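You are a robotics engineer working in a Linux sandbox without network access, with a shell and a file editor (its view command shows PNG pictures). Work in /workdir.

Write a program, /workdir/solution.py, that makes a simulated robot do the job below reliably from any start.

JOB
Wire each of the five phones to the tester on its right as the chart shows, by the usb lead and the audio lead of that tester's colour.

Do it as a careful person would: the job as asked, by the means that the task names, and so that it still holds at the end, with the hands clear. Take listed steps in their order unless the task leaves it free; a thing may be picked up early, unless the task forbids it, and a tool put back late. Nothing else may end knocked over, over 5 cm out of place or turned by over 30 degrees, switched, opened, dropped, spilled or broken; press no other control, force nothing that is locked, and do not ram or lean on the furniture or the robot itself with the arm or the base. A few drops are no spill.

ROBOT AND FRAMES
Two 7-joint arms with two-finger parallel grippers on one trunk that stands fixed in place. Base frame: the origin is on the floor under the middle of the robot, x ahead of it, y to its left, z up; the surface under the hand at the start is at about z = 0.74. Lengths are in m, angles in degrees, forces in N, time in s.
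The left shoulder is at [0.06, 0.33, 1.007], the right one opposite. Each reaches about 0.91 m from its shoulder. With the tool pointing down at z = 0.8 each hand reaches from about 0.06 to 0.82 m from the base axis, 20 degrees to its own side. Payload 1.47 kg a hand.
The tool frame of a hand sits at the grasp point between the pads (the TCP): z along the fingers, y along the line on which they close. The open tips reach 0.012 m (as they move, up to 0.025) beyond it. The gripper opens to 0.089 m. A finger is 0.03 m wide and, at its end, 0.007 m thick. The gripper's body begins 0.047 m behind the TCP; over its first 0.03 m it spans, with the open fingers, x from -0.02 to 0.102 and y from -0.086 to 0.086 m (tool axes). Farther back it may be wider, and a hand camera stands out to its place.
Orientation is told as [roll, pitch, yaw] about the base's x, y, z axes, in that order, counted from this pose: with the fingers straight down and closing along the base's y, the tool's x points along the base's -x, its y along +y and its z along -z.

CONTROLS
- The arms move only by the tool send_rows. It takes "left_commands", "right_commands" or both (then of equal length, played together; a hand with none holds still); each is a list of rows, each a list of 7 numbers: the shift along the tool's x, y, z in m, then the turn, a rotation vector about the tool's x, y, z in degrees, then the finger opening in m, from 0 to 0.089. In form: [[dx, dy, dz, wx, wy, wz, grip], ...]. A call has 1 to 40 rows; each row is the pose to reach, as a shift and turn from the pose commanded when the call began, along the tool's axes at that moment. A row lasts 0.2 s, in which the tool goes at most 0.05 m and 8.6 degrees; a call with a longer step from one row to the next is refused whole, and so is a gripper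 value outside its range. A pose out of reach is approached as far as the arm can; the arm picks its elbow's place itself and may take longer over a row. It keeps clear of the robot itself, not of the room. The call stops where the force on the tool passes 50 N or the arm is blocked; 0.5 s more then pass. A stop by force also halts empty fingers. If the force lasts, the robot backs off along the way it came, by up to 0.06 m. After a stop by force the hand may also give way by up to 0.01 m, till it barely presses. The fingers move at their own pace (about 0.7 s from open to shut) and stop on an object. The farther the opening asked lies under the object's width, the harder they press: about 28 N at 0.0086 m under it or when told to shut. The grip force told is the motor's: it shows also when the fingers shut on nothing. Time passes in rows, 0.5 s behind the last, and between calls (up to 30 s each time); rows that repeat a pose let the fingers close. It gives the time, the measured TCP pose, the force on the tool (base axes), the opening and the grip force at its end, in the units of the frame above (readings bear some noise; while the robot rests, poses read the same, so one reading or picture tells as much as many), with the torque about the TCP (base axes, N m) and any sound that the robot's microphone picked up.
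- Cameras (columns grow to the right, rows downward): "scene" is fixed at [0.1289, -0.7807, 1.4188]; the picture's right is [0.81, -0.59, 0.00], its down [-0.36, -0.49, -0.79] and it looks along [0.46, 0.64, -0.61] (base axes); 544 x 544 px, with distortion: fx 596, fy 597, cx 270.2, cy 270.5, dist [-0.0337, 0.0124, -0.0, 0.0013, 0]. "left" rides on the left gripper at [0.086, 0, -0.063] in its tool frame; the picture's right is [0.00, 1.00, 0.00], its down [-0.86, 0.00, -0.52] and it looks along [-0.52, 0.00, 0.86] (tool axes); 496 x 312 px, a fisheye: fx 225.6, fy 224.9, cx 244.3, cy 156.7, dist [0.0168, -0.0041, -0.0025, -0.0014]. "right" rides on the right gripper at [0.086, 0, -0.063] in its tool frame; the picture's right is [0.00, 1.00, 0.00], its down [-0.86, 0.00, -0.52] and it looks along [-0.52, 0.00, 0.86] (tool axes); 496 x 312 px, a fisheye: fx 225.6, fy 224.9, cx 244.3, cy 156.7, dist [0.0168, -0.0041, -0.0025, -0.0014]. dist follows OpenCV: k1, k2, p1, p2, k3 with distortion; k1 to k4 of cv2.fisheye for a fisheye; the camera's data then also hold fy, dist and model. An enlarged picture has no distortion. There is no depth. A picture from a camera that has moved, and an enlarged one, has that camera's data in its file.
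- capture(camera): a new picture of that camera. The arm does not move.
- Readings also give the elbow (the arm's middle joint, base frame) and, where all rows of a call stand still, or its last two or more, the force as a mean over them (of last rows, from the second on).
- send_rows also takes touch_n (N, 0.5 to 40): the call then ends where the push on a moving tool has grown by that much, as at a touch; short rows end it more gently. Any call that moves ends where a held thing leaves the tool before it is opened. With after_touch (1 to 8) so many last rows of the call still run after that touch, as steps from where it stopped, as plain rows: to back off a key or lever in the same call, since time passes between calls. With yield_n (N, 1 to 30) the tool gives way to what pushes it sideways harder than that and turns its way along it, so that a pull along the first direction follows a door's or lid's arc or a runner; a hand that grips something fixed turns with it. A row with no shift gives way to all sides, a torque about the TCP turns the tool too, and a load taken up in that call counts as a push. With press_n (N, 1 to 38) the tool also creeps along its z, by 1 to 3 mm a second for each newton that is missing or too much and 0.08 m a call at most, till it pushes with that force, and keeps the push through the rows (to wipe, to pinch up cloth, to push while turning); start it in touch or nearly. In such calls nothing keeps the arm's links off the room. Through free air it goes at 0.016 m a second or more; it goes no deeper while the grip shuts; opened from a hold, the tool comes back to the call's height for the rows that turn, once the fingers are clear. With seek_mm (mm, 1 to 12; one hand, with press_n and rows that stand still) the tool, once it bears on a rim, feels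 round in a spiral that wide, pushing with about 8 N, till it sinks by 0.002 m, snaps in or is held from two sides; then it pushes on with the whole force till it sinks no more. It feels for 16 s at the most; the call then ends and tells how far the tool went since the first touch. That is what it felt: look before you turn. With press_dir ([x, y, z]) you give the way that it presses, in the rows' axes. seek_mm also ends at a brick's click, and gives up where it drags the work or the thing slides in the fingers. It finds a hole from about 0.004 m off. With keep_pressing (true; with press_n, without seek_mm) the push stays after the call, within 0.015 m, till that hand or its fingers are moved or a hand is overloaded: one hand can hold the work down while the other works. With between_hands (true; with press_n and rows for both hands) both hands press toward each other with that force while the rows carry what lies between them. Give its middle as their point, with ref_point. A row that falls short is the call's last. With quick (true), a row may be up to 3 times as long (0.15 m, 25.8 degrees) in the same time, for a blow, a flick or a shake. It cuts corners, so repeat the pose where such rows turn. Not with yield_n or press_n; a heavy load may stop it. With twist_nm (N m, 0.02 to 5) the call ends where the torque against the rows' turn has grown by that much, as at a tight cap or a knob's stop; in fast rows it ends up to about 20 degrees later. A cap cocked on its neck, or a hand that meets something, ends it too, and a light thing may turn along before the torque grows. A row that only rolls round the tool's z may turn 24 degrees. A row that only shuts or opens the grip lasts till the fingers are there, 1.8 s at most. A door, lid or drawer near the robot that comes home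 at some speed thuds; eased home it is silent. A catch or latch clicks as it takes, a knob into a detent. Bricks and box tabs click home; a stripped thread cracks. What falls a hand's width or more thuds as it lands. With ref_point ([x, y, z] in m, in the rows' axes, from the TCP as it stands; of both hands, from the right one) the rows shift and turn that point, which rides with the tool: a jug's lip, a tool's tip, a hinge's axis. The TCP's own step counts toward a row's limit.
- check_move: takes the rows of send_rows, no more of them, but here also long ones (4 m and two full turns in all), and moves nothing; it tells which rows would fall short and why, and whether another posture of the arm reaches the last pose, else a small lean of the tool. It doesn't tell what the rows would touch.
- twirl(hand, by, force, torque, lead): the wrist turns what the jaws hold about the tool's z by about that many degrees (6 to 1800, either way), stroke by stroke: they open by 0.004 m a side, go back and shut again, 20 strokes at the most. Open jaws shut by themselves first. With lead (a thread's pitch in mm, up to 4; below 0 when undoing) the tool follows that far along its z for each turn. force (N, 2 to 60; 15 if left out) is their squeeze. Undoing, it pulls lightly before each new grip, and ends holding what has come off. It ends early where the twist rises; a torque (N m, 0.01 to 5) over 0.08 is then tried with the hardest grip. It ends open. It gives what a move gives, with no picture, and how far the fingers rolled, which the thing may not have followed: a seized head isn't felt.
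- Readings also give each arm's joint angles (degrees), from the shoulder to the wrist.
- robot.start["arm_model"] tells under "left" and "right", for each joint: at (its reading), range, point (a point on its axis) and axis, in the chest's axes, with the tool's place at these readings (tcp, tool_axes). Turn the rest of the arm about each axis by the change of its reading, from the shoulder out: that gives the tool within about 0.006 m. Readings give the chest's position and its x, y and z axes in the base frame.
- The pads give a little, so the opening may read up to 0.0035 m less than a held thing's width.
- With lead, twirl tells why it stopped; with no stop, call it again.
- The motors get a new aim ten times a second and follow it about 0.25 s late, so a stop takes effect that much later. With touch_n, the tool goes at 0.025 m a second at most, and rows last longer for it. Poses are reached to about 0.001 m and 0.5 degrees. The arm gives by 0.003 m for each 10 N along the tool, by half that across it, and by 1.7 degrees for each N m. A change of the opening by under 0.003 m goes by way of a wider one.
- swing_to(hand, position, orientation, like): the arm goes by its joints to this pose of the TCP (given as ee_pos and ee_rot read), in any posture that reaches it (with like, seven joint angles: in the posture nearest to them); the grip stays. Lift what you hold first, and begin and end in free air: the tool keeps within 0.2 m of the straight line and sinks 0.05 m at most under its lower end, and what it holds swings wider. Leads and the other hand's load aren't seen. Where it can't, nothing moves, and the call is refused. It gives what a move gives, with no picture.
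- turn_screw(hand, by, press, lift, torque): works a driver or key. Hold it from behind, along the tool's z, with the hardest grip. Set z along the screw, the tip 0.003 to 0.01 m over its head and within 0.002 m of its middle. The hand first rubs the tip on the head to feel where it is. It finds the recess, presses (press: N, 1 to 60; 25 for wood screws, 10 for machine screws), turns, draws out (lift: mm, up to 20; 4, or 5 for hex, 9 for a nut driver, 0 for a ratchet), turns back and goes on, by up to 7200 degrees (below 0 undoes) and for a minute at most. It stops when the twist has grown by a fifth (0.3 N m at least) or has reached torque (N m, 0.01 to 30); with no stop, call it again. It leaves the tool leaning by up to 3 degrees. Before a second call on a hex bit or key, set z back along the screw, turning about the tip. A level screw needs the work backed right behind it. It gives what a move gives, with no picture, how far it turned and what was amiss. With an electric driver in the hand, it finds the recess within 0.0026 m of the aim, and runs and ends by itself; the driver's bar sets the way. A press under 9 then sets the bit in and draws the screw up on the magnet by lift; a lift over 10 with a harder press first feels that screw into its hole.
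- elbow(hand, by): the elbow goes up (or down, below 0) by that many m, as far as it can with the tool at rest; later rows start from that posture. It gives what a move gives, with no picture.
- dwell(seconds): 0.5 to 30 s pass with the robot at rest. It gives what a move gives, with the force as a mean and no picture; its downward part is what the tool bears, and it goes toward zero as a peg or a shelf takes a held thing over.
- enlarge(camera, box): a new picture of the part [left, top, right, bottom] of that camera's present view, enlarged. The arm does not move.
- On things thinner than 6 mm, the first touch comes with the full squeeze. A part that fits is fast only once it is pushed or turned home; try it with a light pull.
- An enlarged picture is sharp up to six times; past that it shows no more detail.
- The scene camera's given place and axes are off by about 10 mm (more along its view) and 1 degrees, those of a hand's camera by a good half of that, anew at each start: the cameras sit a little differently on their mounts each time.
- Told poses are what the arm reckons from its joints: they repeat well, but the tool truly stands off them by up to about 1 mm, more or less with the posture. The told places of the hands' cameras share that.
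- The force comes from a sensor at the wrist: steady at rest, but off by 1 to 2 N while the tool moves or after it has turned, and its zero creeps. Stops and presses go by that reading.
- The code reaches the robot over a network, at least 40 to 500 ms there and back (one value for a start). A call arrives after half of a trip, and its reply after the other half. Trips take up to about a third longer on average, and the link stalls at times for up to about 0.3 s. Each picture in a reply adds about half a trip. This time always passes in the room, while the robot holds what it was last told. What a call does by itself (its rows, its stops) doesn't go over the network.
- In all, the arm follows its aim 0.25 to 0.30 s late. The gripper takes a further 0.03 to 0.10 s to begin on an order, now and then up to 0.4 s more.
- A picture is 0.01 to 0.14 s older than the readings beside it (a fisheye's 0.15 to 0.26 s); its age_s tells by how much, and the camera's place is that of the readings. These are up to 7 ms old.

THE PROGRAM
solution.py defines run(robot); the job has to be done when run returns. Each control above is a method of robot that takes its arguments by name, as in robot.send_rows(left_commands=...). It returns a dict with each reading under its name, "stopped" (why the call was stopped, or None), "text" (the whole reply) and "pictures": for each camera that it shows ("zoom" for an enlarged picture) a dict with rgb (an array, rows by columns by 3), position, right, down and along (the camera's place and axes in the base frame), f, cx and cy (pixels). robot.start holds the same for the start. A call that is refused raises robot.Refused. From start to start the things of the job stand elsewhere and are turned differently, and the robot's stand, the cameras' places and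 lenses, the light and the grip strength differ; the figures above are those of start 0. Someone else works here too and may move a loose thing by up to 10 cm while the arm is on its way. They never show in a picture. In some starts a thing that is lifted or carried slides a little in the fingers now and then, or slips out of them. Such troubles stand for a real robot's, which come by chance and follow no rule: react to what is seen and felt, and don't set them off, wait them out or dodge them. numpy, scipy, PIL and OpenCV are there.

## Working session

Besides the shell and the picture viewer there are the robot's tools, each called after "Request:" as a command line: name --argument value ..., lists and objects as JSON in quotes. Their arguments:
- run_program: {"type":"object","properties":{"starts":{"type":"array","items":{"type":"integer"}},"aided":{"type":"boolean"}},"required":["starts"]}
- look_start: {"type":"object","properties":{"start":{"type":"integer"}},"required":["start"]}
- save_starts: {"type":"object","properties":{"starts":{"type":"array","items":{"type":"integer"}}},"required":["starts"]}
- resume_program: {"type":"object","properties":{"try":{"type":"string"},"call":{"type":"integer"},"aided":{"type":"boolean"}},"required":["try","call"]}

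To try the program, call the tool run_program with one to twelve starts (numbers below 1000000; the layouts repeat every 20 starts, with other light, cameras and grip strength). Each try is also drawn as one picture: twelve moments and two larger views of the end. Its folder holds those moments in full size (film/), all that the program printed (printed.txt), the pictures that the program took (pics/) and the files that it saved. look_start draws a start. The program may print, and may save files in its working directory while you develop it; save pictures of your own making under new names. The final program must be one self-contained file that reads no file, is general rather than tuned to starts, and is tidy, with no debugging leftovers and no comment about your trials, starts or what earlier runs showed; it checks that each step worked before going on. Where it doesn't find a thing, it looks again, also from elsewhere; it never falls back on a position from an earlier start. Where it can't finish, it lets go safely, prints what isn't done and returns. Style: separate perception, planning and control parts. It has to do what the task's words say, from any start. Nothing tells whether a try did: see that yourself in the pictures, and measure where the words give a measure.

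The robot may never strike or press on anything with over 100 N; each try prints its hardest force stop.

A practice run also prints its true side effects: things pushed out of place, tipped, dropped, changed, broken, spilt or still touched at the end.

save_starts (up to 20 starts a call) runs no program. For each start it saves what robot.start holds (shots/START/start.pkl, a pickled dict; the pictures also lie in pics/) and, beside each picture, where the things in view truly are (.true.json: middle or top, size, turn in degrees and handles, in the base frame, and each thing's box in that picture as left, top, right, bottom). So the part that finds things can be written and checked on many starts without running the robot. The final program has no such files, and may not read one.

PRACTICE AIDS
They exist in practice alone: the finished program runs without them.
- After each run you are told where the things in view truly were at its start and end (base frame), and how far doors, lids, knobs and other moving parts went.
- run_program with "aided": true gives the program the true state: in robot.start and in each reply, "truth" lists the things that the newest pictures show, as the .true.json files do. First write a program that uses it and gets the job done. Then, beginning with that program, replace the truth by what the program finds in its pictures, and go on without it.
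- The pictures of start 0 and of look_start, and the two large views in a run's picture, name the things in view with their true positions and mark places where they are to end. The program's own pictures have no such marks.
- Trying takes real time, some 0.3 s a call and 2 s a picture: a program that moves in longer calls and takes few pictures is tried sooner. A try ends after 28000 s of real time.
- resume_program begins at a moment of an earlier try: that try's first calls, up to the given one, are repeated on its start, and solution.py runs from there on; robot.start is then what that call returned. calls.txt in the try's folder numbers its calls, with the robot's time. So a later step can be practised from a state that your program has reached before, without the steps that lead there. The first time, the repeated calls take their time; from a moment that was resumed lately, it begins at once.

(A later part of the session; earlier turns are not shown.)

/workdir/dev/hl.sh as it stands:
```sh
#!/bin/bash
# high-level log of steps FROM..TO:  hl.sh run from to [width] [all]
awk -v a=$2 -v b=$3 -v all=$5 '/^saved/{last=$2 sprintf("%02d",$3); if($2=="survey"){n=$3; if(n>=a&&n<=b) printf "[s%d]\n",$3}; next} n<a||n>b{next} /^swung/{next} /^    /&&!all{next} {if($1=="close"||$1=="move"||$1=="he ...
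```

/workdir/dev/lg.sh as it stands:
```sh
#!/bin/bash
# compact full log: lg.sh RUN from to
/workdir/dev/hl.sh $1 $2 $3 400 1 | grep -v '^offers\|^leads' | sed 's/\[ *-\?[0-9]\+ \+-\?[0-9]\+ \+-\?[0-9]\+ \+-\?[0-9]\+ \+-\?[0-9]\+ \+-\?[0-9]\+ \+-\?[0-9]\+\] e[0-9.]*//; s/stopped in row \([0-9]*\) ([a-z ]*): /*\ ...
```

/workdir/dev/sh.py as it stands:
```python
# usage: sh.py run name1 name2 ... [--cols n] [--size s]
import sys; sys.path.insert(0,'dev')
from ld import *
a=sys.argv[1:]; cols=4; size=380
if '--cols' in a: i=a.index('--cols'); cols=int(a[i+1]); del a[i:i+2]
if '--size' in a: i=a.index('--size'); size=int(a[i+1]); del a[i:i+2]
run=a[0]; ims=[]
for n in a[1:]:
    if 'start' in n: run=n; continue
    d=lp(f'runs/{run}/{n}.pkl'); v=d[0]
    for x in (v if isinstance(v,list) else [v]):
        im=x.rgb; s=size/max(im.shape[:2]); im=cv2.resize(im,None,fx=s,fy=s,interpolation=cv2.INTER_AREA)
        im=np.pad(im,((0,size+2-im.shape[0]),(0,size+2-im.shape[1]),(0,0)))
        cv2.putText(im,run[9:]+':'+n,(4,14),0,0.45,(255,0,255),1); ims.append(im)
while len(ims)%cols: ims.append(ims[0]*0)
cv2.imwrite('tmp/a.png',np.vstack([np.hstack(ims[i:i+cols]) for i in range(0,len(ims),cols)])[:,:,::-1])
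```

View /workdir/tmp/a.png

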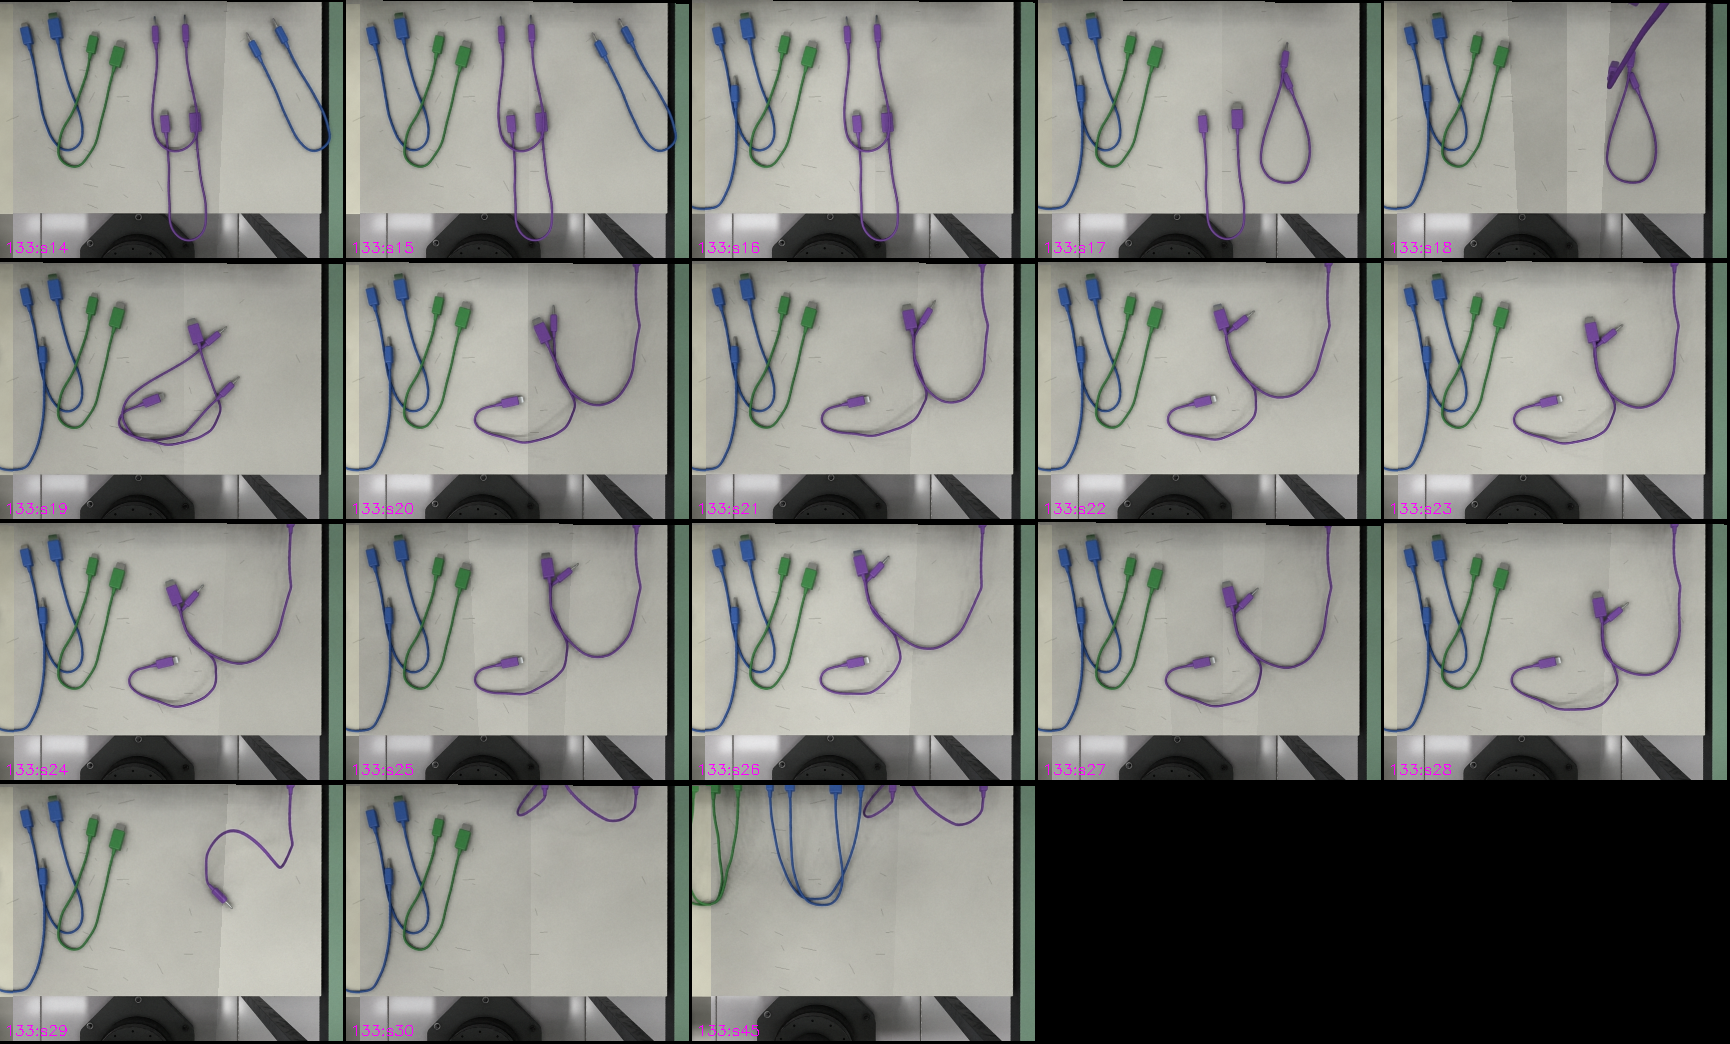

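```bash
cd /workdir && dev/lg.sh 029_start133 16 18 | cut -c1-190;  dev/lg.sh 029_start133 28 28 | cut -c1-190; python3 dev/sh.py 029_start133 close16 close17 survey18 close18 close28 survey29 --cols 6 --size 310
```

```text
[s16]
    r 606.4 14 [-206.4 -234.5 75.0 0.0 0.0 -86.2] err [0.4 0.6 -0.3 0.1 -0.1 0.4] F [0.  0.2 0.1] w 60.0    
close16 move pap/rr grasp (-206.4,-234.5) -86 open 19.2 None shift (-1.0,-3.5) landing (-80.0,-324.0)
    r 609.3 8 [-207.4 -238.0 8.0 0.0 0.0 -86.2] err [0.4 -0.6 0.2 0.1 -0.1 -0.1] F [0.  0.4 0.2] w 19.5    
    r 611.3 12 [-207.4 -238.0 -14.0 0.0 0.0 -86.2] err [0.9 -0.2 16.7 0.1 -0.1 -0.1] F [ 0.1 -0.2  0.2] w 19.5  *6 touch
    r 612.7 2 [-206.5 -238.2 2.7 0.1 -0.1 -86.4] err [0.2 0.3 0.1 0.0 0.0 0.0] F [ 0.  -0.3  0.1] w 2.5    
    r 613.8 1 [-206.5 -238.2 7.0 0.1 -0.1 -86.4] err [-0.1 0.2 0.2 0.0 0.0 0.0] F [-0.1 -0.3 -0.1] w 2.5    
    r 625.7 29 [-80.0 -219.2 220.0 0.0 0.0 -86.2] err [-0.0 -1.1 0.2 -0.3 0.1 -0.0] F [-0.2 -0.3 -0.2] w 2.5    
    r 630.2 18 [-233.0 -324.0 12.0 0.0 0.0 -90.0] err [-0.8 -0.5 -0.2 -0.2 0.0 0.0] F [0.  0.1 0.1] w 2.5    
    r 631.4 2 [-233.0 -324.0 2.0 0.0 0.0 -90.0] err [-0.8 -0.4 -0.1 -0.2 0.0 0.0] F [ 0.  -0.3  0.2] w 2.5    
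    r 633.6 6 [-233.0 -324.0 75.0 0.0 0.0 -90.0] err [-0.8 -0.4 0.1 -0.1 0.0 0.0] F [ 0.  -0.3 -0.2] w 6.7    
[s17]
    r 647.7 14 [-330.4 -246.9 75.0 0.0 0.0 -84.3] err [0.8 0.0 -0.7 0.0 0.0 -0.1] F [ 0.1 -0.1  0.3] w 59.5    
close17 move pup/rr grasp (-330.4,-246.9) -84 open 15.8 None shift (-1.5,0.0) landing (-95.0,-232.0)
    r 650.6 8 [-331.9 -246.9 8.0 0.0 0.0 -84.3] err [0.4 0.1 0.3 0.0 0.0 -0.1] F [ 0.1 -0.2  0.3] w 15.2    
    r 653.8 12 [-331.9 -246.9 -14.0 0.0 0.0 -84.3] err [0.5 0.2 0.6 0.1 0.0 -0.1] F [-0.2  0.3 -0.1] w 15.2    
    r 655.2 2 [-331.9 -246.9 -14.0 0.0 0.0 -84.3] err [1.0 0.1 -0.5 0.1 0.0 -0.1] F [-0.1  0.3 -0.1] w 2.0    
    r 656.9 4 [-331.9 -246.9 7.0 0.0 0.0 -84.3] err [0.5 -0.0 0.0 0.1 0.1 -0.1] F [-0.3  0.3 -0.1] w 2.0    
    r 669.9 32 [-169.9 -235.6 220.0 0.0 0.0 -84.3] err [-0.6 0.4 0.7 0.1 0.1 -0.1] F [-0.1 -0.4 -0.4] w 2.0    
    r 674.3 18 [-248.0 -232.0 12.0 0.0 0.0 -90.0] err [-0.1 0.1 0.2 0.2 -0.1 0.2] F [ 0.  -0.2  0. ] w 2.0    
    r 675.5 2 [-248.0 -232.0 2.0 0.0 0.0 -90.0] err [0.7 0.2 0.0 0.3 -0.1 0.2] F [ 0.3 -0.3  0.1] w 2.0    
    r 677.7 6 [-248.0 -232.0 75.0 0.0 0.0 -90.0] err [-0.2 0.8 -0.4 0.3 -0.1 0.2] F [ 0.2 -0.1 -0.3] w 7.5    
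[s18]
    r 694.7 9 [-213.0 -359.2 75.0 0.0 0.0 -18.3] err [-1.2 -1.0 0.8 -0.1 0.0 -0.1] F [-0.2 -0.1  0.2] w 60.0    
close18 move pup/rr grasp (-213.0,-359.2) -18 open 18.2 None shift (0.0,-1.0) landing (-70.0,-232.0)
    r 697.6 8 [-213.0 -360.2 8.0 0.0 0.0 -18.3] err [0.8 -0.0 -0.4 -0.2 0.0 -0.1] F [-0.5  0.1  0.5] w 18.5    
    r 699.7 12 [-213.0 -360.2 -14.0 0.0 0.0 -18.3] err [0.8 0.2 13.4 -0.1 -0.1 -0.1] F [ 0.  -0.2  0.5] w 18.5  *7 touch
    r 705.7 2 [-212.2 -360.0 -0.6 -0.1 -0.1 -18.4] err [0.0 0.1 0.1 0.0 0.0 0.0] F [-0.1 -0.1 -0.2] w 2.7    
    r 706.9 2 [-212.2 -360.0 7.0 -0.1 -0.1 -18.4] err [-0.0 -0.2 -0.5 -0.1 0.0 0.0] F [-0.1  0.   0. ] w 2.7    
    r 718.8 29 [-107.1 -300.0 220.0 0.0 0.0 -18.3] err [-0.4 0.1 -0.2 -0.1 0.3 0.0] F [-0.2  0.  -0.1] w 2.7    
    r 724.2 23 [-223.0 -232.0 12.0 0.0 0.0 -90.0] err [-0.8 -0.0 0.4 -0.3 0.0 0.2] F [ 0.1  0.  -0.2] w 2.7    
    r 725.4 2 [-223.0 -232.0 2.0 0.0 0.0 -90.0] err [-1.0 -0.1 -0.4 -0.3 0.0 0.2] F [ 0.1  0.1 -0.2] w 2.7    
    r 727.7 6 [-223.0 -232.0 75.0 0.0 0.0 -90.0] err [-1.0 -0.0 -0.3 -0.2 0.0 0.2] F [ 0.2  0.  -0.5] w 7.5    
[s28]
    r 978.4 14 [-261.1 -257.8 75.0 0.0 0.0 -85.4] err [0.4 -0.2 0.5 0.2 -0.1 0.1] F [ 0.3  0.1 -0.7] w 59.5    
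close28 move pup/rr grasp (-261.1,-257.8) -85 open 11.1 None shift (1.5,-4.5) landing (-120.0,-224.0)
    r 981.3 8 [-259.6 -262.3 8.0 0.0 0.0 -85.4] err [0.1 0.9 0.2 -0.1 0.4 -0.0] F [ 0.3 -0.7 -0.7] w 11.2    
    r 983.5 12 [-259.6 -262.3 -14.0 0.0 0.0 -85.4] err [-0.3 1.8 12.9 -0.1 0.4 -0.0] F [0.  0.5 0.4] w 11.2  *7 touch
    r 984.9 2 [-259.9 -260.5 -1.1 -0.1 0.4 -85.4] err [0.0 0.0 0.0 0.0 0.0 0.0] F [0.  0.2 0.1] w 1.5    
    r 986.1 2 [-259.9 -260.5 7.0 -0.1 0.4 -85.4] err [0.5 -0.3 0.4 0.1 0.0 0.0] F [0.1 0.4 0.2] w 1.5    
    r 997.5 28 [-158.2 -245.7 220.0 0.0 0.0 -85.4] err [0.6 -0.7 0.1 0.2 -0.2 -0.0] F [ 0.1 -0.1 -0.4] w 1.5    
    r 1001.7 17 [-273.0 -224.0 12.0 0.0 0.0 -90.0] err [0.5 -1.2 -0.3 0.1 -0.2 0.0] F [ 0.  -0.3  0.3] w 1.5    
    r 1002.9 2 [-273.0 -224.0 2.0 0.0 0.0 -90.0] err [0.7 -0.3 -0.2 0.1 -0.2 0.0] F [-0.1 -0.1 -0.2] w 1.5    
    r 1005.1 6 [-273.0 -224.0 75.0 0.0 0.0 -90.0] err [0.5 -0.5 -0.2 0.1 -0.2 0.0] F [-0.4 -0.1 -0.1] w 5.5    
```

View /workdir/tmp/a.png

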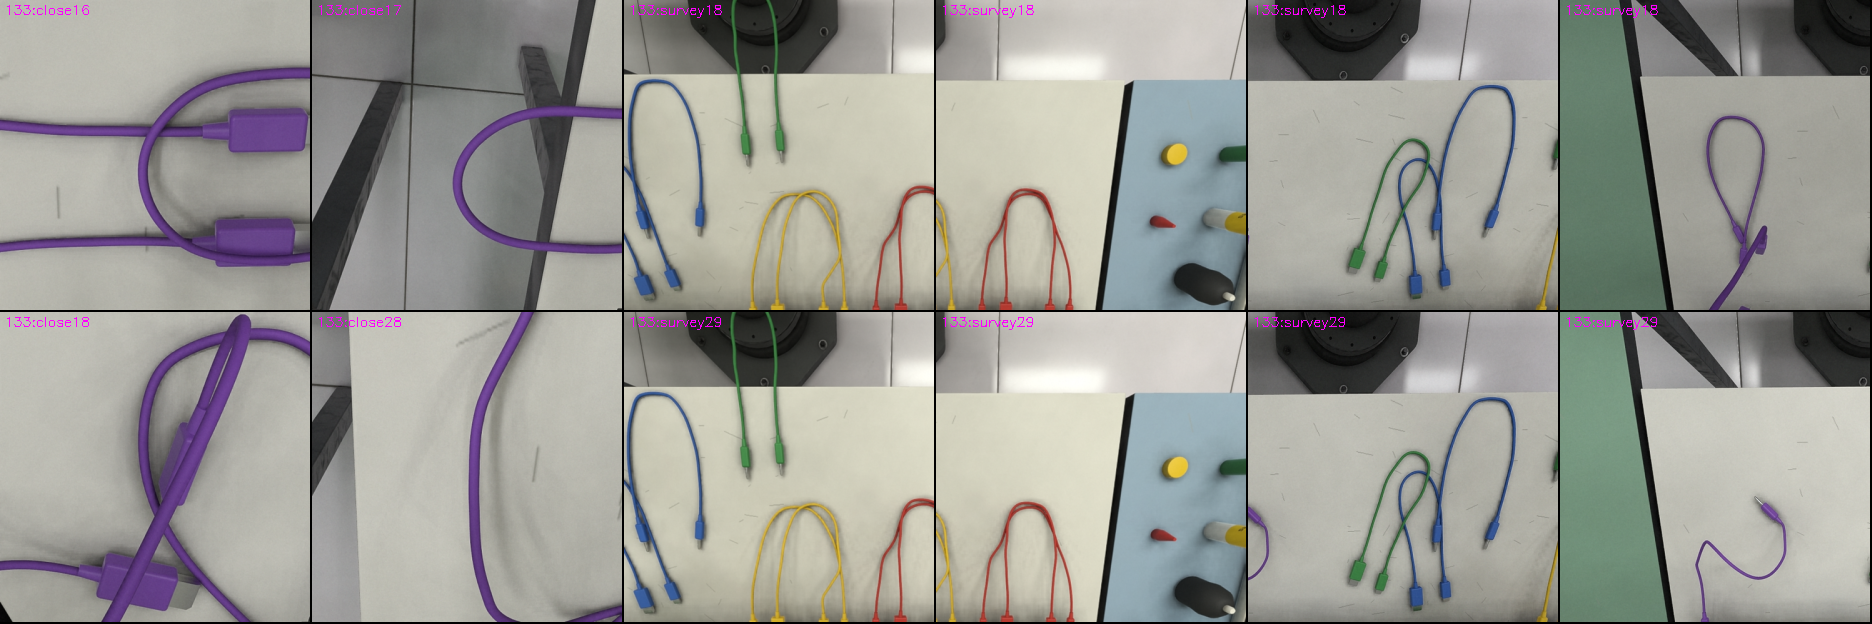

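```bash
cd /workdir && grep -E "^close|^grasp|SETBACK" runs/029_start121/log.txt | sed -n '/bup/,$p' | grep -A2 "close bup" | cut -c1-150 | head -50; grep -B1 "SETBACK bup" runs/029_start121/log.txt | grep -o " w [0-9.]*" | tr -d '\n'; python3 dev/sh.py 029_start121 close27 close28 close29 close30 close31 close32 close35 close37 close38 close39 close40 close43 029_start137 close44 close45 close46 close48 close50 close52 close53 close54 close56 close57 close58 029_start129 close25 --cols 8 --size 235
```

```text
close bup/r was (-125.3,-30.4) 8 [('(-125.1,-30.1)', 17, '22.7x12.6 m0.20')]
grasp open 30.6 0.003 [17.  0.] PART 15
SETBACK bup/r the fingers did not get just the plug
close bup/r was (-94.6,-74.2) 0 [('(-93.4,-75.0)', -1, '24.2x13.4 m0.17')]
grasp open 31.4 0.003 [-1.  0.] PART -15
SETBACK bup/r the plug lay on its side
close bup/r was (-61.7,-119.8) -20 [('(-61.0,-121.4)', -20, '23.7x12.8 m0.21')]
grasp open 21.8 None [-20.   0.] 
SETBACK bup/r the fingers did not get just the plug
close bup/r was (-61.7,-120.0) -21 [('(-61.4,-121.8)', -20, '23.7x12.7 m0.21')]
grasp open 30.7 0.003 [-20.   0.] PART 0
SETBACK bup/r the fingers did not get just the plug
close bup/r was (-60.2,-117.4) -15 [('(-59.7,-118.4)', -15, '23.4x13.3 m0.18')]
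grasp open 22.3 None [-15.   0.] 
SETBACK bup/r the fingers did not get just the plug
close bup/r was (-60.2,-117.8) -15 [('(-59.6,-119.2)', -15, '23.5x13.2 m0.18')]
grasp open 31.2 0.003 [-15.   0.] PART 0
SETBACK bup/r the fingers did not get just the plug
close bup/r was (-59.4,-114.0) -12 [('(-58.7,-115.2)', -12, '23.5x13.2 m0.18')]
grasp open 22.2 None [-12.   0.] 
SETBACK bup/r the fingers did not get just the plug
--
close bup/r was (-59.6,-114.6) -12 [('(-58.6,-115.5)', -12, '23.5x13.2 m0.18')]
grasp open 31.2 0.003 [-12.   0.] PART 0
SETBACK bup/r the fingers did not get just the plug
close bup/r was (-68.4,-78.3) 30 [('(-68.3,-77.6)', 31, '23.2x13.1 m0.17')]
grasp open 31.1 0.003 [31.  0.] PART -5
SETBACK bup/r the plug lay on its side
close bup/r was (-61.3,-114.7) 6 [('(-60.2,-115.3)', 6, '24.5x11.3 m0.23')]
grasp open 21.2 None [6. 0.] 
SETBACK bup/r the plug lay on its side
close bup/r was (-58.9,-131.7) -10 [('(-58.0,-132.6)', -9, '24.6x11.1 m0.23')]
grasp open 29.1 0.003 [-9.  0.] PART 0
SETBACK bup/r the plug lay on its side
close bup/r was (-59.9,-142.0) -13 [('(-59.6,-143.5)', -14, '24.9x10.5 m0.23')]
grasp open 19.5 None [-14.   0.] 
SETBACK bup/r the plug lay on its side
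close bup/r was (-59.1,-135.2) -10 [('(-57.8,-136.5)', -10, '24.9x10.6 m0.23')]
grasp open 28.6 0.003 [-10.   0.] PART 0
SETBACK bup/r the plug lay on its side
close bup/r was (-59.1,-137.3) -7 [('(-58.0,-138.1)', -6, '24.4x11.4 m0.23')]
grasp open 21.2 None [-6.  0.] 
SETBACK bup/r the plug lay on its side
 w 0.0 w 24.8 w 13.9 w 0.4 w 14.4 w 0.0 w 14.4 w 14.4 w 0.0 w 24.8 w 25.2 w 24.8 w 24.4 w 24.8 w 24.4
```

View /workdir/tmp/a.png

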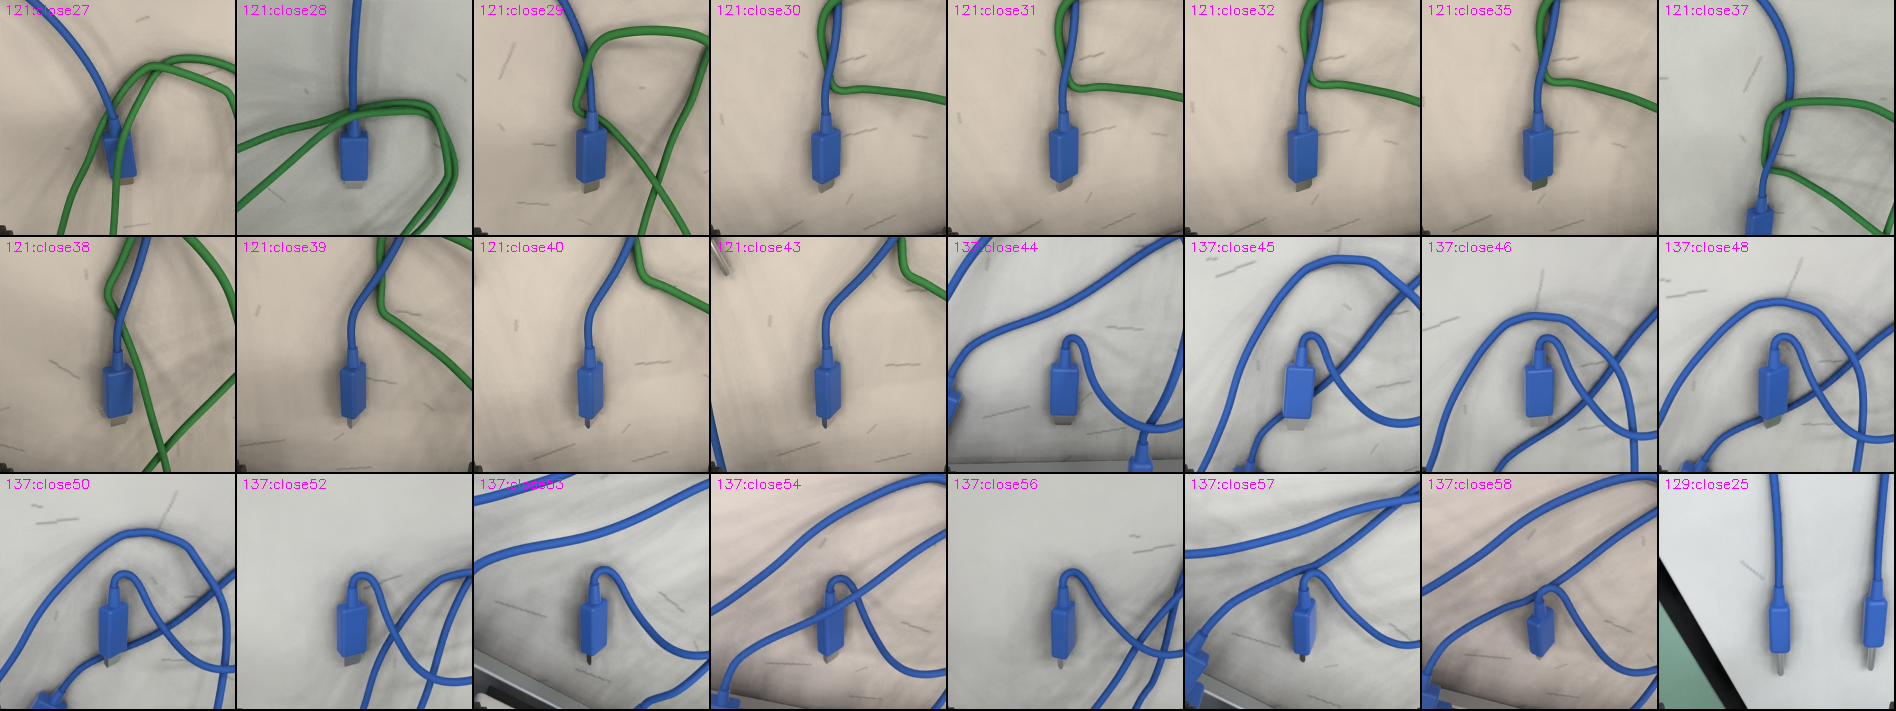

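```bash
cd /workdir && dev/lg.sh 029_start137 11 11 | cut -c1-170; dev/lg.sh 029_start137 34 39 | grep -v "^    [lr] .* 130.0\|^    [lr] .* 300.0" | cut -c1-170; python3 dev/sv.py 029:137 @-0.15,0.15 10-12 28-44
```

```text
[s11]
    r 423.7 9 [-101.4 -123.3 75.0 0.0 0.0 21.9] err [-0.2 -0.4 0.2 -0.1 0.0 -0.1] F [0.1 0.1 0. ] w 59.7    
close11 close bap/r was (-95.3,-120.9) 22 [('(-94.8,-120.7)', 21, '22.5x9.4 m0.25')]
grasp open 27.4 0.003 [21.  0.] PART -15
    r 426.1 5 [-95.6 -137.2 50.0 0.0 0.0 21.2] err [0.5 0.1 -0.1 0.0 0.0 0.2] F [-0.3  0.   0. ] w 0.0    
    r 428.5 8 [-95.6 -137.2 10.1 0.0 0.0 21.2] err [0.3 0.2 -0.3 0.0 0.0 0.2] F [0.2 0.1 0. ] w 0.0    
    r 430.1 4 [-101.1 -123.2 10.1 0.0 0.0 21.2] err [0.4 0.3 -0.2 -0.1 0.0 0.2] F [ 0.  -0.2 -0.2] w 0.0    
    r 431.4 2 [-101.1 -123.2 10.1 0.0 0.0 21.2] err [-0.2 0.6 -0.1 0.0 0.0 0.2] F [ 0.1 -0.2  0.1] w 26.9    
    r 433.0 4 [-101.1 -123.2 3.0 0.0 0.0 21.2] err [0.1 0.7 -0.0 0.0 0.0 0.2] F [-0.1 -0.3  0. ] w 26.9    
    r 434.4 2 [-101.1 -123.2 3.0 0.0 0.0 21.2] err [0.0 0.6 -0.1 0.0 0.0 0.2] F [-0.1 -0.1  0.1] w 9.7    
    r 435.4 1 [-101.1 -123.2 7.0 0.0 0.0 21.2] err [0.0 0.4 -0.0 -0.1 0.0 0.2] F [ 0.1 -0.1 -0.4] w 9.7    
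    r 436.9 3 [-95.6 -137.2 7.0 0.0 0.0 21.2] err [0.6 0.7 -0.1 0.0 0.0 0.2] F [-0.2  0.3  0. ] w 9.7    
    r 441.8 12 [-63.8 -99.6 34.9 0.0 0.0 0.0] err [0.3 0.7 -0.2 0.1 0.1 0.1] F [-0.2 -0.2  0.2] w 9.7    
fit (12.3,0.7) yaw 1.0 26.2x10.4 m0.18
held08 held reach [17.8 0.0 0.9] plug [6.6 -0.1 4.7] droop -12.0 mouth [0.0 0.0 -0.2]
    r 447.2 19 [-18.0 -99.5 35.4 0.0 12.0 0.0] err [-8.5 0.0 -0.5 0.1 0.4 0.4] F [-1.7  0.5 -0.7] w 9.7  *19 touch
push False [-1.5 0.0 -0.5 0.1 0.4 0.4]
    r 448.2 1 [-28.0 -99.5 34.9 0.1 12.4 0.4] err [1.0 -0.8 0.1 -0.2 -0.3 -0.6] F [-0.8  0.  -1.7] w 9.7    
    r 449.6 3 [-30.0 -99.5 35.4 0.0 12.0 0.0] err [0.7 -0.3 0.2 0.1 -0.6 -0.2] F [0.  0.1 0. ] w 12.9    
    r 451.0 2 [-30.0 -99.5 35.4 0.0 12.0 0.0] err [0.8 -0.4 0.2 0.1 -0.6 -0.2] F [-0.4  0.1 -0.2] w 0.0    
    r 451.9 1 [-29.1 -100.0 35.6 0.1 11.4 -0.2] err [1.0 -0.3 0.9 -0.3 -0.4 -0.6] F [-0.4 -0.3 -0.2] w 0.0    
    r 453.7 4 [-29.1 -100.0 75.0 0.1 11.4 -0.2] err [1.1 -0.1 1.0 -0.3 -0.5 -0.6] F [ 0.1 -0.5 -0.3] w 3.9    
    r 455.5 5 [-20.0 -99.6 130.0 0.0 0.0 0.0] err [0.2 0.2 0.5 -0.1 -0.3 -0.4] F [-0.1 -0.1 -0.2] w 3.9    
gaps blue [('audio', (-9.2))]
[s34]
    r 1215.3 10 [-78.9 -89.0 75.0 0.0 0.0 0.1] err [-1.6 -0.4 -0.5 -0.2 0.1 0.0] F [-0.4  0.3  0.1] w 59.7    
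close34 close bap/r was (-72.0,-89.0) 0 [('(-71.7,-89.3)', 3, '21.9x9.3 m0.13')]
grasp open 18.5 None [3. 0.] 
    r 1218.3 8 [-78.7 -89.6 8.0 0.0 0.0 2.5] err [1.3 -0.6 -0.1 0.0 0.1 0.2] F [-0.4  0.1  0.1] w 18.7    
    r 1220.6 7 [-78.7 -89.6 -4.0 0.0 0.0 2.5] err [1.3 -0.7 3.0 0.0 0.1 0.2] F [0.  0.2 0.4] w 18.7  *7 touch
    r 1222.2 2 [-77.4 -90.2 -1.0 0.0 0.1 2.7] err [-0.1 0.0 0.0 0.0 0.0 0.0] F [-0.1  0.2 -0.1] w 9.7    
    r 1223.3 2 [-77.4 -90.2 7.0 0.0 0.1 2.7] err [-0.2 0.3 0.2 0.0 -0.1 0.0] F [-0.2  0.  -0.1] w 9.7    
    r 1227.0 9 [-62.6 -99.6 31.0 0.0 0.1 0.0] err [-0.6 0.9 0.2 0.0 -0.1 -0.1] F [-0.2 -0.1  0. ] w 9.7    
fit (0.4,0.8) yaw 1.2 21.2x10.1 m0.18
held21 held reach [16.8 0.0 4.8] plug [0.0 0.2 0.3] droop 7.5 mouth [0.0 0.1 -0.2]
    r 1232.7 21 [-9.0 -99.7 28.5 0.0 -7.4 0.0] err [-6.6 0.1 0.3 -0.1 0.4 -0.2] F [-0.2  0.6  0.4] w 9.7  *21 touch
push True [0.4 0.1 0.3 -0.1 0.4 -0.2]
    r 1233.6 1 [-15.6 -99.6 28.8 -0.1 -7.0 -0.2] err [0.0 0.0 0.0 0.0 -0.1 0.1] F [-2.7  0.2  2.4] w 9.7    
    r 1240.0 4 [-15.6 -99.6 75.0 -0.1 -7.0 -0.2] err [-0.3 -0.9 -1.0 0.4 -0.2 0.0] F [-0.8 -0.2 -1.6] w 14.8    
gaps red [('small', (-0.1)), ('wide', (-0.1)), ('audio', (-0.1)), ('audio', (-0.1))]
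gaps yellow [('small', (0.4)), ('wide', (0.2)), ('audio', (0.3)), ('audio', (0.1))]
gaps green [('small', (-0.4)), ('wide', (-0.3)), ('audio', (-0.1)), ('audio', (-0.1))]
gaps blue [('small', None), ('wide', (-0.3)), ('audio', (-0.4)), ('audio', (-0.2))]
gaps blue [('small', None)]
gaps blue [('small', None)]
gaps purple [('small', (0.1)), ('wide', (0.2)), ('audio', (0.4)), ('audio', (0.1))]
[s35]
    l 1272.5 14 [-73.6 -137.5 75.0 0.0 0.0 -42.0] err [-0.6 0.5 0.2 -0.1 0.2 -0.0] F [0.  0.  0.4] w 60.1    
close35 move bup/lc grasp (-73.6,-137.5) -42 open 11.7 None shift False landing (-75.0,-128.0)
SETBACK bup/lc the lead is no longer where it was
POP
gaps red [('small', (-0.4)), ('wide', (-0.1)), ('audio', (-0.4)), ('audio', (-0.2))]
gaps yellow [('small', (0.1)), ('wide', (0.2)), ('audio', (0.1)), ('audio', (0.1))]
gaps green [('small', (-0.4)), ('wide', (-0.6)), ('audio', (-0.2)), ('audio', (-0.4))]
gaps blue [('wide', (-0.1)), ('audio', (-0.1)), ('audio', (0.4))]
gaps purple [('small', (0.4)), ('wide', (0.2)), ('audio', (0.4)), ('audio', (0.4))]
[s36]
    l 1299.6 14 [-90.1 -121.4 75.0 0.0 0.0 -44.8] err [-1.2 0.8 -1.4 0.1 0.3 0.1] F [0.  0.  0.2] w 60.1    
close36 move bup/lc grasp (-90.1,-121.4) -45 open 11.0 None shift False landing (-75.0,-128.0)
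SETBACK bup/lc the lead is no longer where it was
[s37]
    r 1308.8 10 [-62.7 -144.7 75.0 0.0 0.0 -48.3] err [0.3 0.7 0.3 0.0 0.0 0.1] F [ 0.3 -0.3 -0.2] w 60.1    
close37 move bup/rc grasp (-62.7,-144.7) -48 open 17.8 None shift False landing (-75.0,-128.0)
SETBACK bup/rc the lead is no longer where it was
[s38]
    l 1319.1 19 [-103.0 -106.5 75.0 0.0 0.0 125.5] err [-2.7 -0.6 0.5 0.2 -0.4 0.0] F [-0.2  0.1  0.4] w 60.1    
close38 move bup/lc grasp (-103.0,-106.5) 125 open 11.1 None shift (-4.5,-3.5) landing (-75.0,-128.0)
    l 1321.9 8 [-107.5 -110.0 8.0 0.0 0.0 125.5] err [0.6 -0.2 0.0 -0.1 0.3 0.0] F [-0.2  0.3  0.3] w 11.3    
    l 1324.1 12 [-107.5 -110.0 -14.0 0.0 0.0 125.5] err [0.8 0.0 12.5 -0.1 0.3 0.0] F [-0.1  0.   0.7] w 11.3  *7 touch
    l 1325.5 2 [-106.7 -109.9 -1.5 -0.1 0.3 125.5] err [0.0 0.1 -0.1 0.0 0.0 0.0] F [0. 0. 0.] w 2.0    
    l 1326.7 2 [-106.7 -109.9 7.0 -0.1 0.3 125.5] err [-0.2 0.0 0.0 0.0 0.0 0.0] F [-0.3  0.2 -0.1] w 2.0    
    l 1328.7 15 [-179.0 -128.0 12.0 0.0 0.0 200.0] err [64.1 35.5 -1.6 0.0 0.4 -74.4] F [ 0.2 -0.4 -0.2] w 2.0  *3 touch
SETBACK bup/lc the lead is caught or has slipped
    l 1329.8 2 [-114.9 -92.5 2.0 0.0 0.4 125.6] err [-0.3 -0.4 0.0 0.2 -0.4 -0.6] F [ 0.4 -0.1 -0.1] w 2.0    
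    l 1331.8 6 [-114.9 -92.5 75.0 0.0 0.4 125.6] err [-0.2 -0.7 -0.6 0.2 -0.3 -0.5] F [ 0.9 -0.4 -0.7] w 5.9    
POP
gaps red [('small', (-0.4)), ('wide', (-0.1)), ('audio', (-0.4)), ('audio', (-0.4))]
gaps yellow [('small', (0.1)), ('wide', (0.2)), ('audio', (-0.2)), ('audio', (-0.2))]
gaps green [('small', (-0.4)), ('wide', (-0.3)), ('audio', (-0.1)), ('audio', (-0.1))]
gaps blue [('wide', None), ('audio', (2.6)), ('audio', None)]
    r 1355.6 5 [-24.6 -99.6 75.0 0.0 0.0 0.0] err [0.2 -0.5 0.2 -0.2 0.0 0.0] F [ 0.2 -0.3 -0.2] w 14.4    
    r 1358.1 3 [-24.6 -99.6 32.8 0.0 0.0 0.0] err [-0.2 -0.2 -0.2 -0.2 0.0 0.0] F [0.1 0.  0.3] w 14.4    
    r 1359.7 2 [-24.6 -99.6 32.8 0.0 0.0 0.0] err [1.2 0.0 5.9 0.1 -0.5 0.0] F [-0.4 -0.6  2.2] w 0.0  *2 the held thing left the tool; the commanded pose is now the meas
    r 1361.5 4 [-23.4 -99.6 75.0 0.1 -0.5 0.0] err [0.2 0.5 -1.5 0.0 0.0 0.0] F [ 0.1  0.1 -0.2] w 3.9    
gaps blue [('wide', None), ('audio', (3.1)), ('audio', None)]
    r 1365.6 5 [-25.1 -99.6 75.0 0.0 0.0 0.0] err [0.6 -0.3 0.8 -0.2 0.0 0.0] F [0.  0.2 0.2] w 14.0    
    r 1368.1 3 [-25.1 -99.6 32.8 0.0 0.0 0.0] err [-1.1 1.0 -0.1 0.2 -0.2 0.0] F [ 0.1 -0.1 -0.1] w 14.0    
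    r 1369.5 2 [-25.1 -99.6 32.8 0.0 0.0 0.0] err [-0.3 -0.1 -0.4 0.1 -0.2 -0.1] F [-0.3 -1.9 -0.1] w 10.5    
    r 1371.4 6 [-15.0 -99.6 32.8 0.0 0.0 0.0] err [-7.9 -0.1 -0.7 -0.1 0.7 0.1] F [-14.1  -5.    5.9] w 10.1    
push False [-0.9 -0.1 -0.7 -0.1 0.7 0.1]
    r 1375.6 17 [-68.0 -99.6 32.8 0.0 0.0 0.0] err [0.3 0.3 -0.4 0.2 -0.2 0.0] F [0.3 0.  0.1] w 9.7   pop 
    r 1380.6 20 [-15.0 -99.6 32.8 0.0 0.0 0.0] err [-7.8 -0.2 -0.2 0.1 0.0 0.1] F [-1.4 -0.3  0.1] w 9.7  *20 touch
push True [-0.8 -0.2 -0.2 0.1 0.0 0.1]
    r 1381.5 1 [-22.8 -99.8 32.6 0.1 0.0 0.1] err [-0.0 0.1 0.0 0.0 0.1 0.0] F [-1.1 -0.4  0. ] w 9.7    
    r 1382.5 1 [-22.8 -99.7 32.6 0.1 0.1 0.1] err [0.0 0.0 0.0 0.0 0.0 0.0] F [-0.8 -0.4  0.1] w 9.7    
    r 1384.3 4 [-22.8 -99.7 75.0 0.1 0.1 0.1] err [-0.1 0.4 -0.5 0.0 -0.1 0.0] F [-0.1 -0.1 -0.1] w 14.8    
gaps blue [('wide', None), ('audio', (-0.0)), ('audio', None)]
gaps purple [('small', (0.4)), ('wide', (0.2)), ('audio', (0.3)), ('audio', (0.3))]
[s39]
    r 1399.8 13 [-116.2 -130.5 163.4 0.0 6.4 -95.9] err [1.5 -1.8 -0.4 -0.1 -0.1 -0.5] F [ 0.2 -0.3  0. ] w 59.7    
    r 1403.0 12 [-97.3 -47.7 75.0 0.0 0.0 -169.0] err [1.0 -1.3 -1.2 0.2 -0.3 0.0] F [ 0.3 -0.2 -0.1] w 59.7    
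close39 move bup/rr grasp (-97.3,-47.7) -169 open 19.4 None shift (0.0,0.0) landing (-115.0,-300.0)
    r 1405.8 8 [-97.3 -47.7 8.0 0.0 0.0 -169.0] err [0.3 -0.1 0.6 0.0 0.3 -0.4] F [ 0.6 -0.3  0.4] w 19.5    
    r 1407.7 12 [-97.3 -47.7 -14.0 0.0 0.0 -169.0] err [0.7 0.3 16.5 0.1 0.3 -0.4] F [ 0.5 -0.3  1.4] w 19.5  *6 touch
    r 1409.2 2 [-96.6 -47.4 2.5 0.1 0.3 -169.4] err [-0.3 -0.7 0.1 0.0 0.2 0.0] F [ 2.3 -0.3  2. ] w 1.2    
    r 1410.2 1 [-96.6 -47.4 7.0 0.1 0.3 -169.4] err [-1.2 -1.0 -1.2 0.0 0.0 0.0] F [0.2 0.  0.3] w 1.2    
    r 1413.5 34 [-250.0 -160.0 220.0 0.0 0.0 -169.0] err [145.2 103.6 -160.7 -0.2 0.2 0.1] F [ 3.4  0.  -1.2] w 1.2  *7 touch
SETBACK bup/rr the lead is caught or has slipped
    r 1416.5 3 [-104.8 -56.4 2.0 -0.2 0.2 -168.9] err [-0.8 0.1 14.1 0.0 0.0 0.0] F [ 3.4 -0.1  1.3] w 0.8  *3 touch
    r 1418.5 5 [-105.6 -56.3 75.0 -0.2 0.2 -168.9] err [-2.9 0.2 -1.1 0.1 -0.5 0.0] F [ 0.2 -0.1 -0.2] w 5.9    
POP
gaps red [('small', (-0.4)), ('wide', (-0.3)), ('audio', (-0.4)), ('audio', (-0.4))]
gaps yellow [('small', (0.1)), ('wide', (0.2)), ('audio', (-0.2)), ('audio', (-0.2))]
gaps green [('small', (-0.6)), ('wide', (-0.6)), ('audio', (-0.4)), ('audio', (0.3))]
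gaps blue [('audio', (0.9))]
gaps purple [('small', (0.4)), ('wide', (0.4)), ('audio', (0.4)), ('audio', (0.6))]
```

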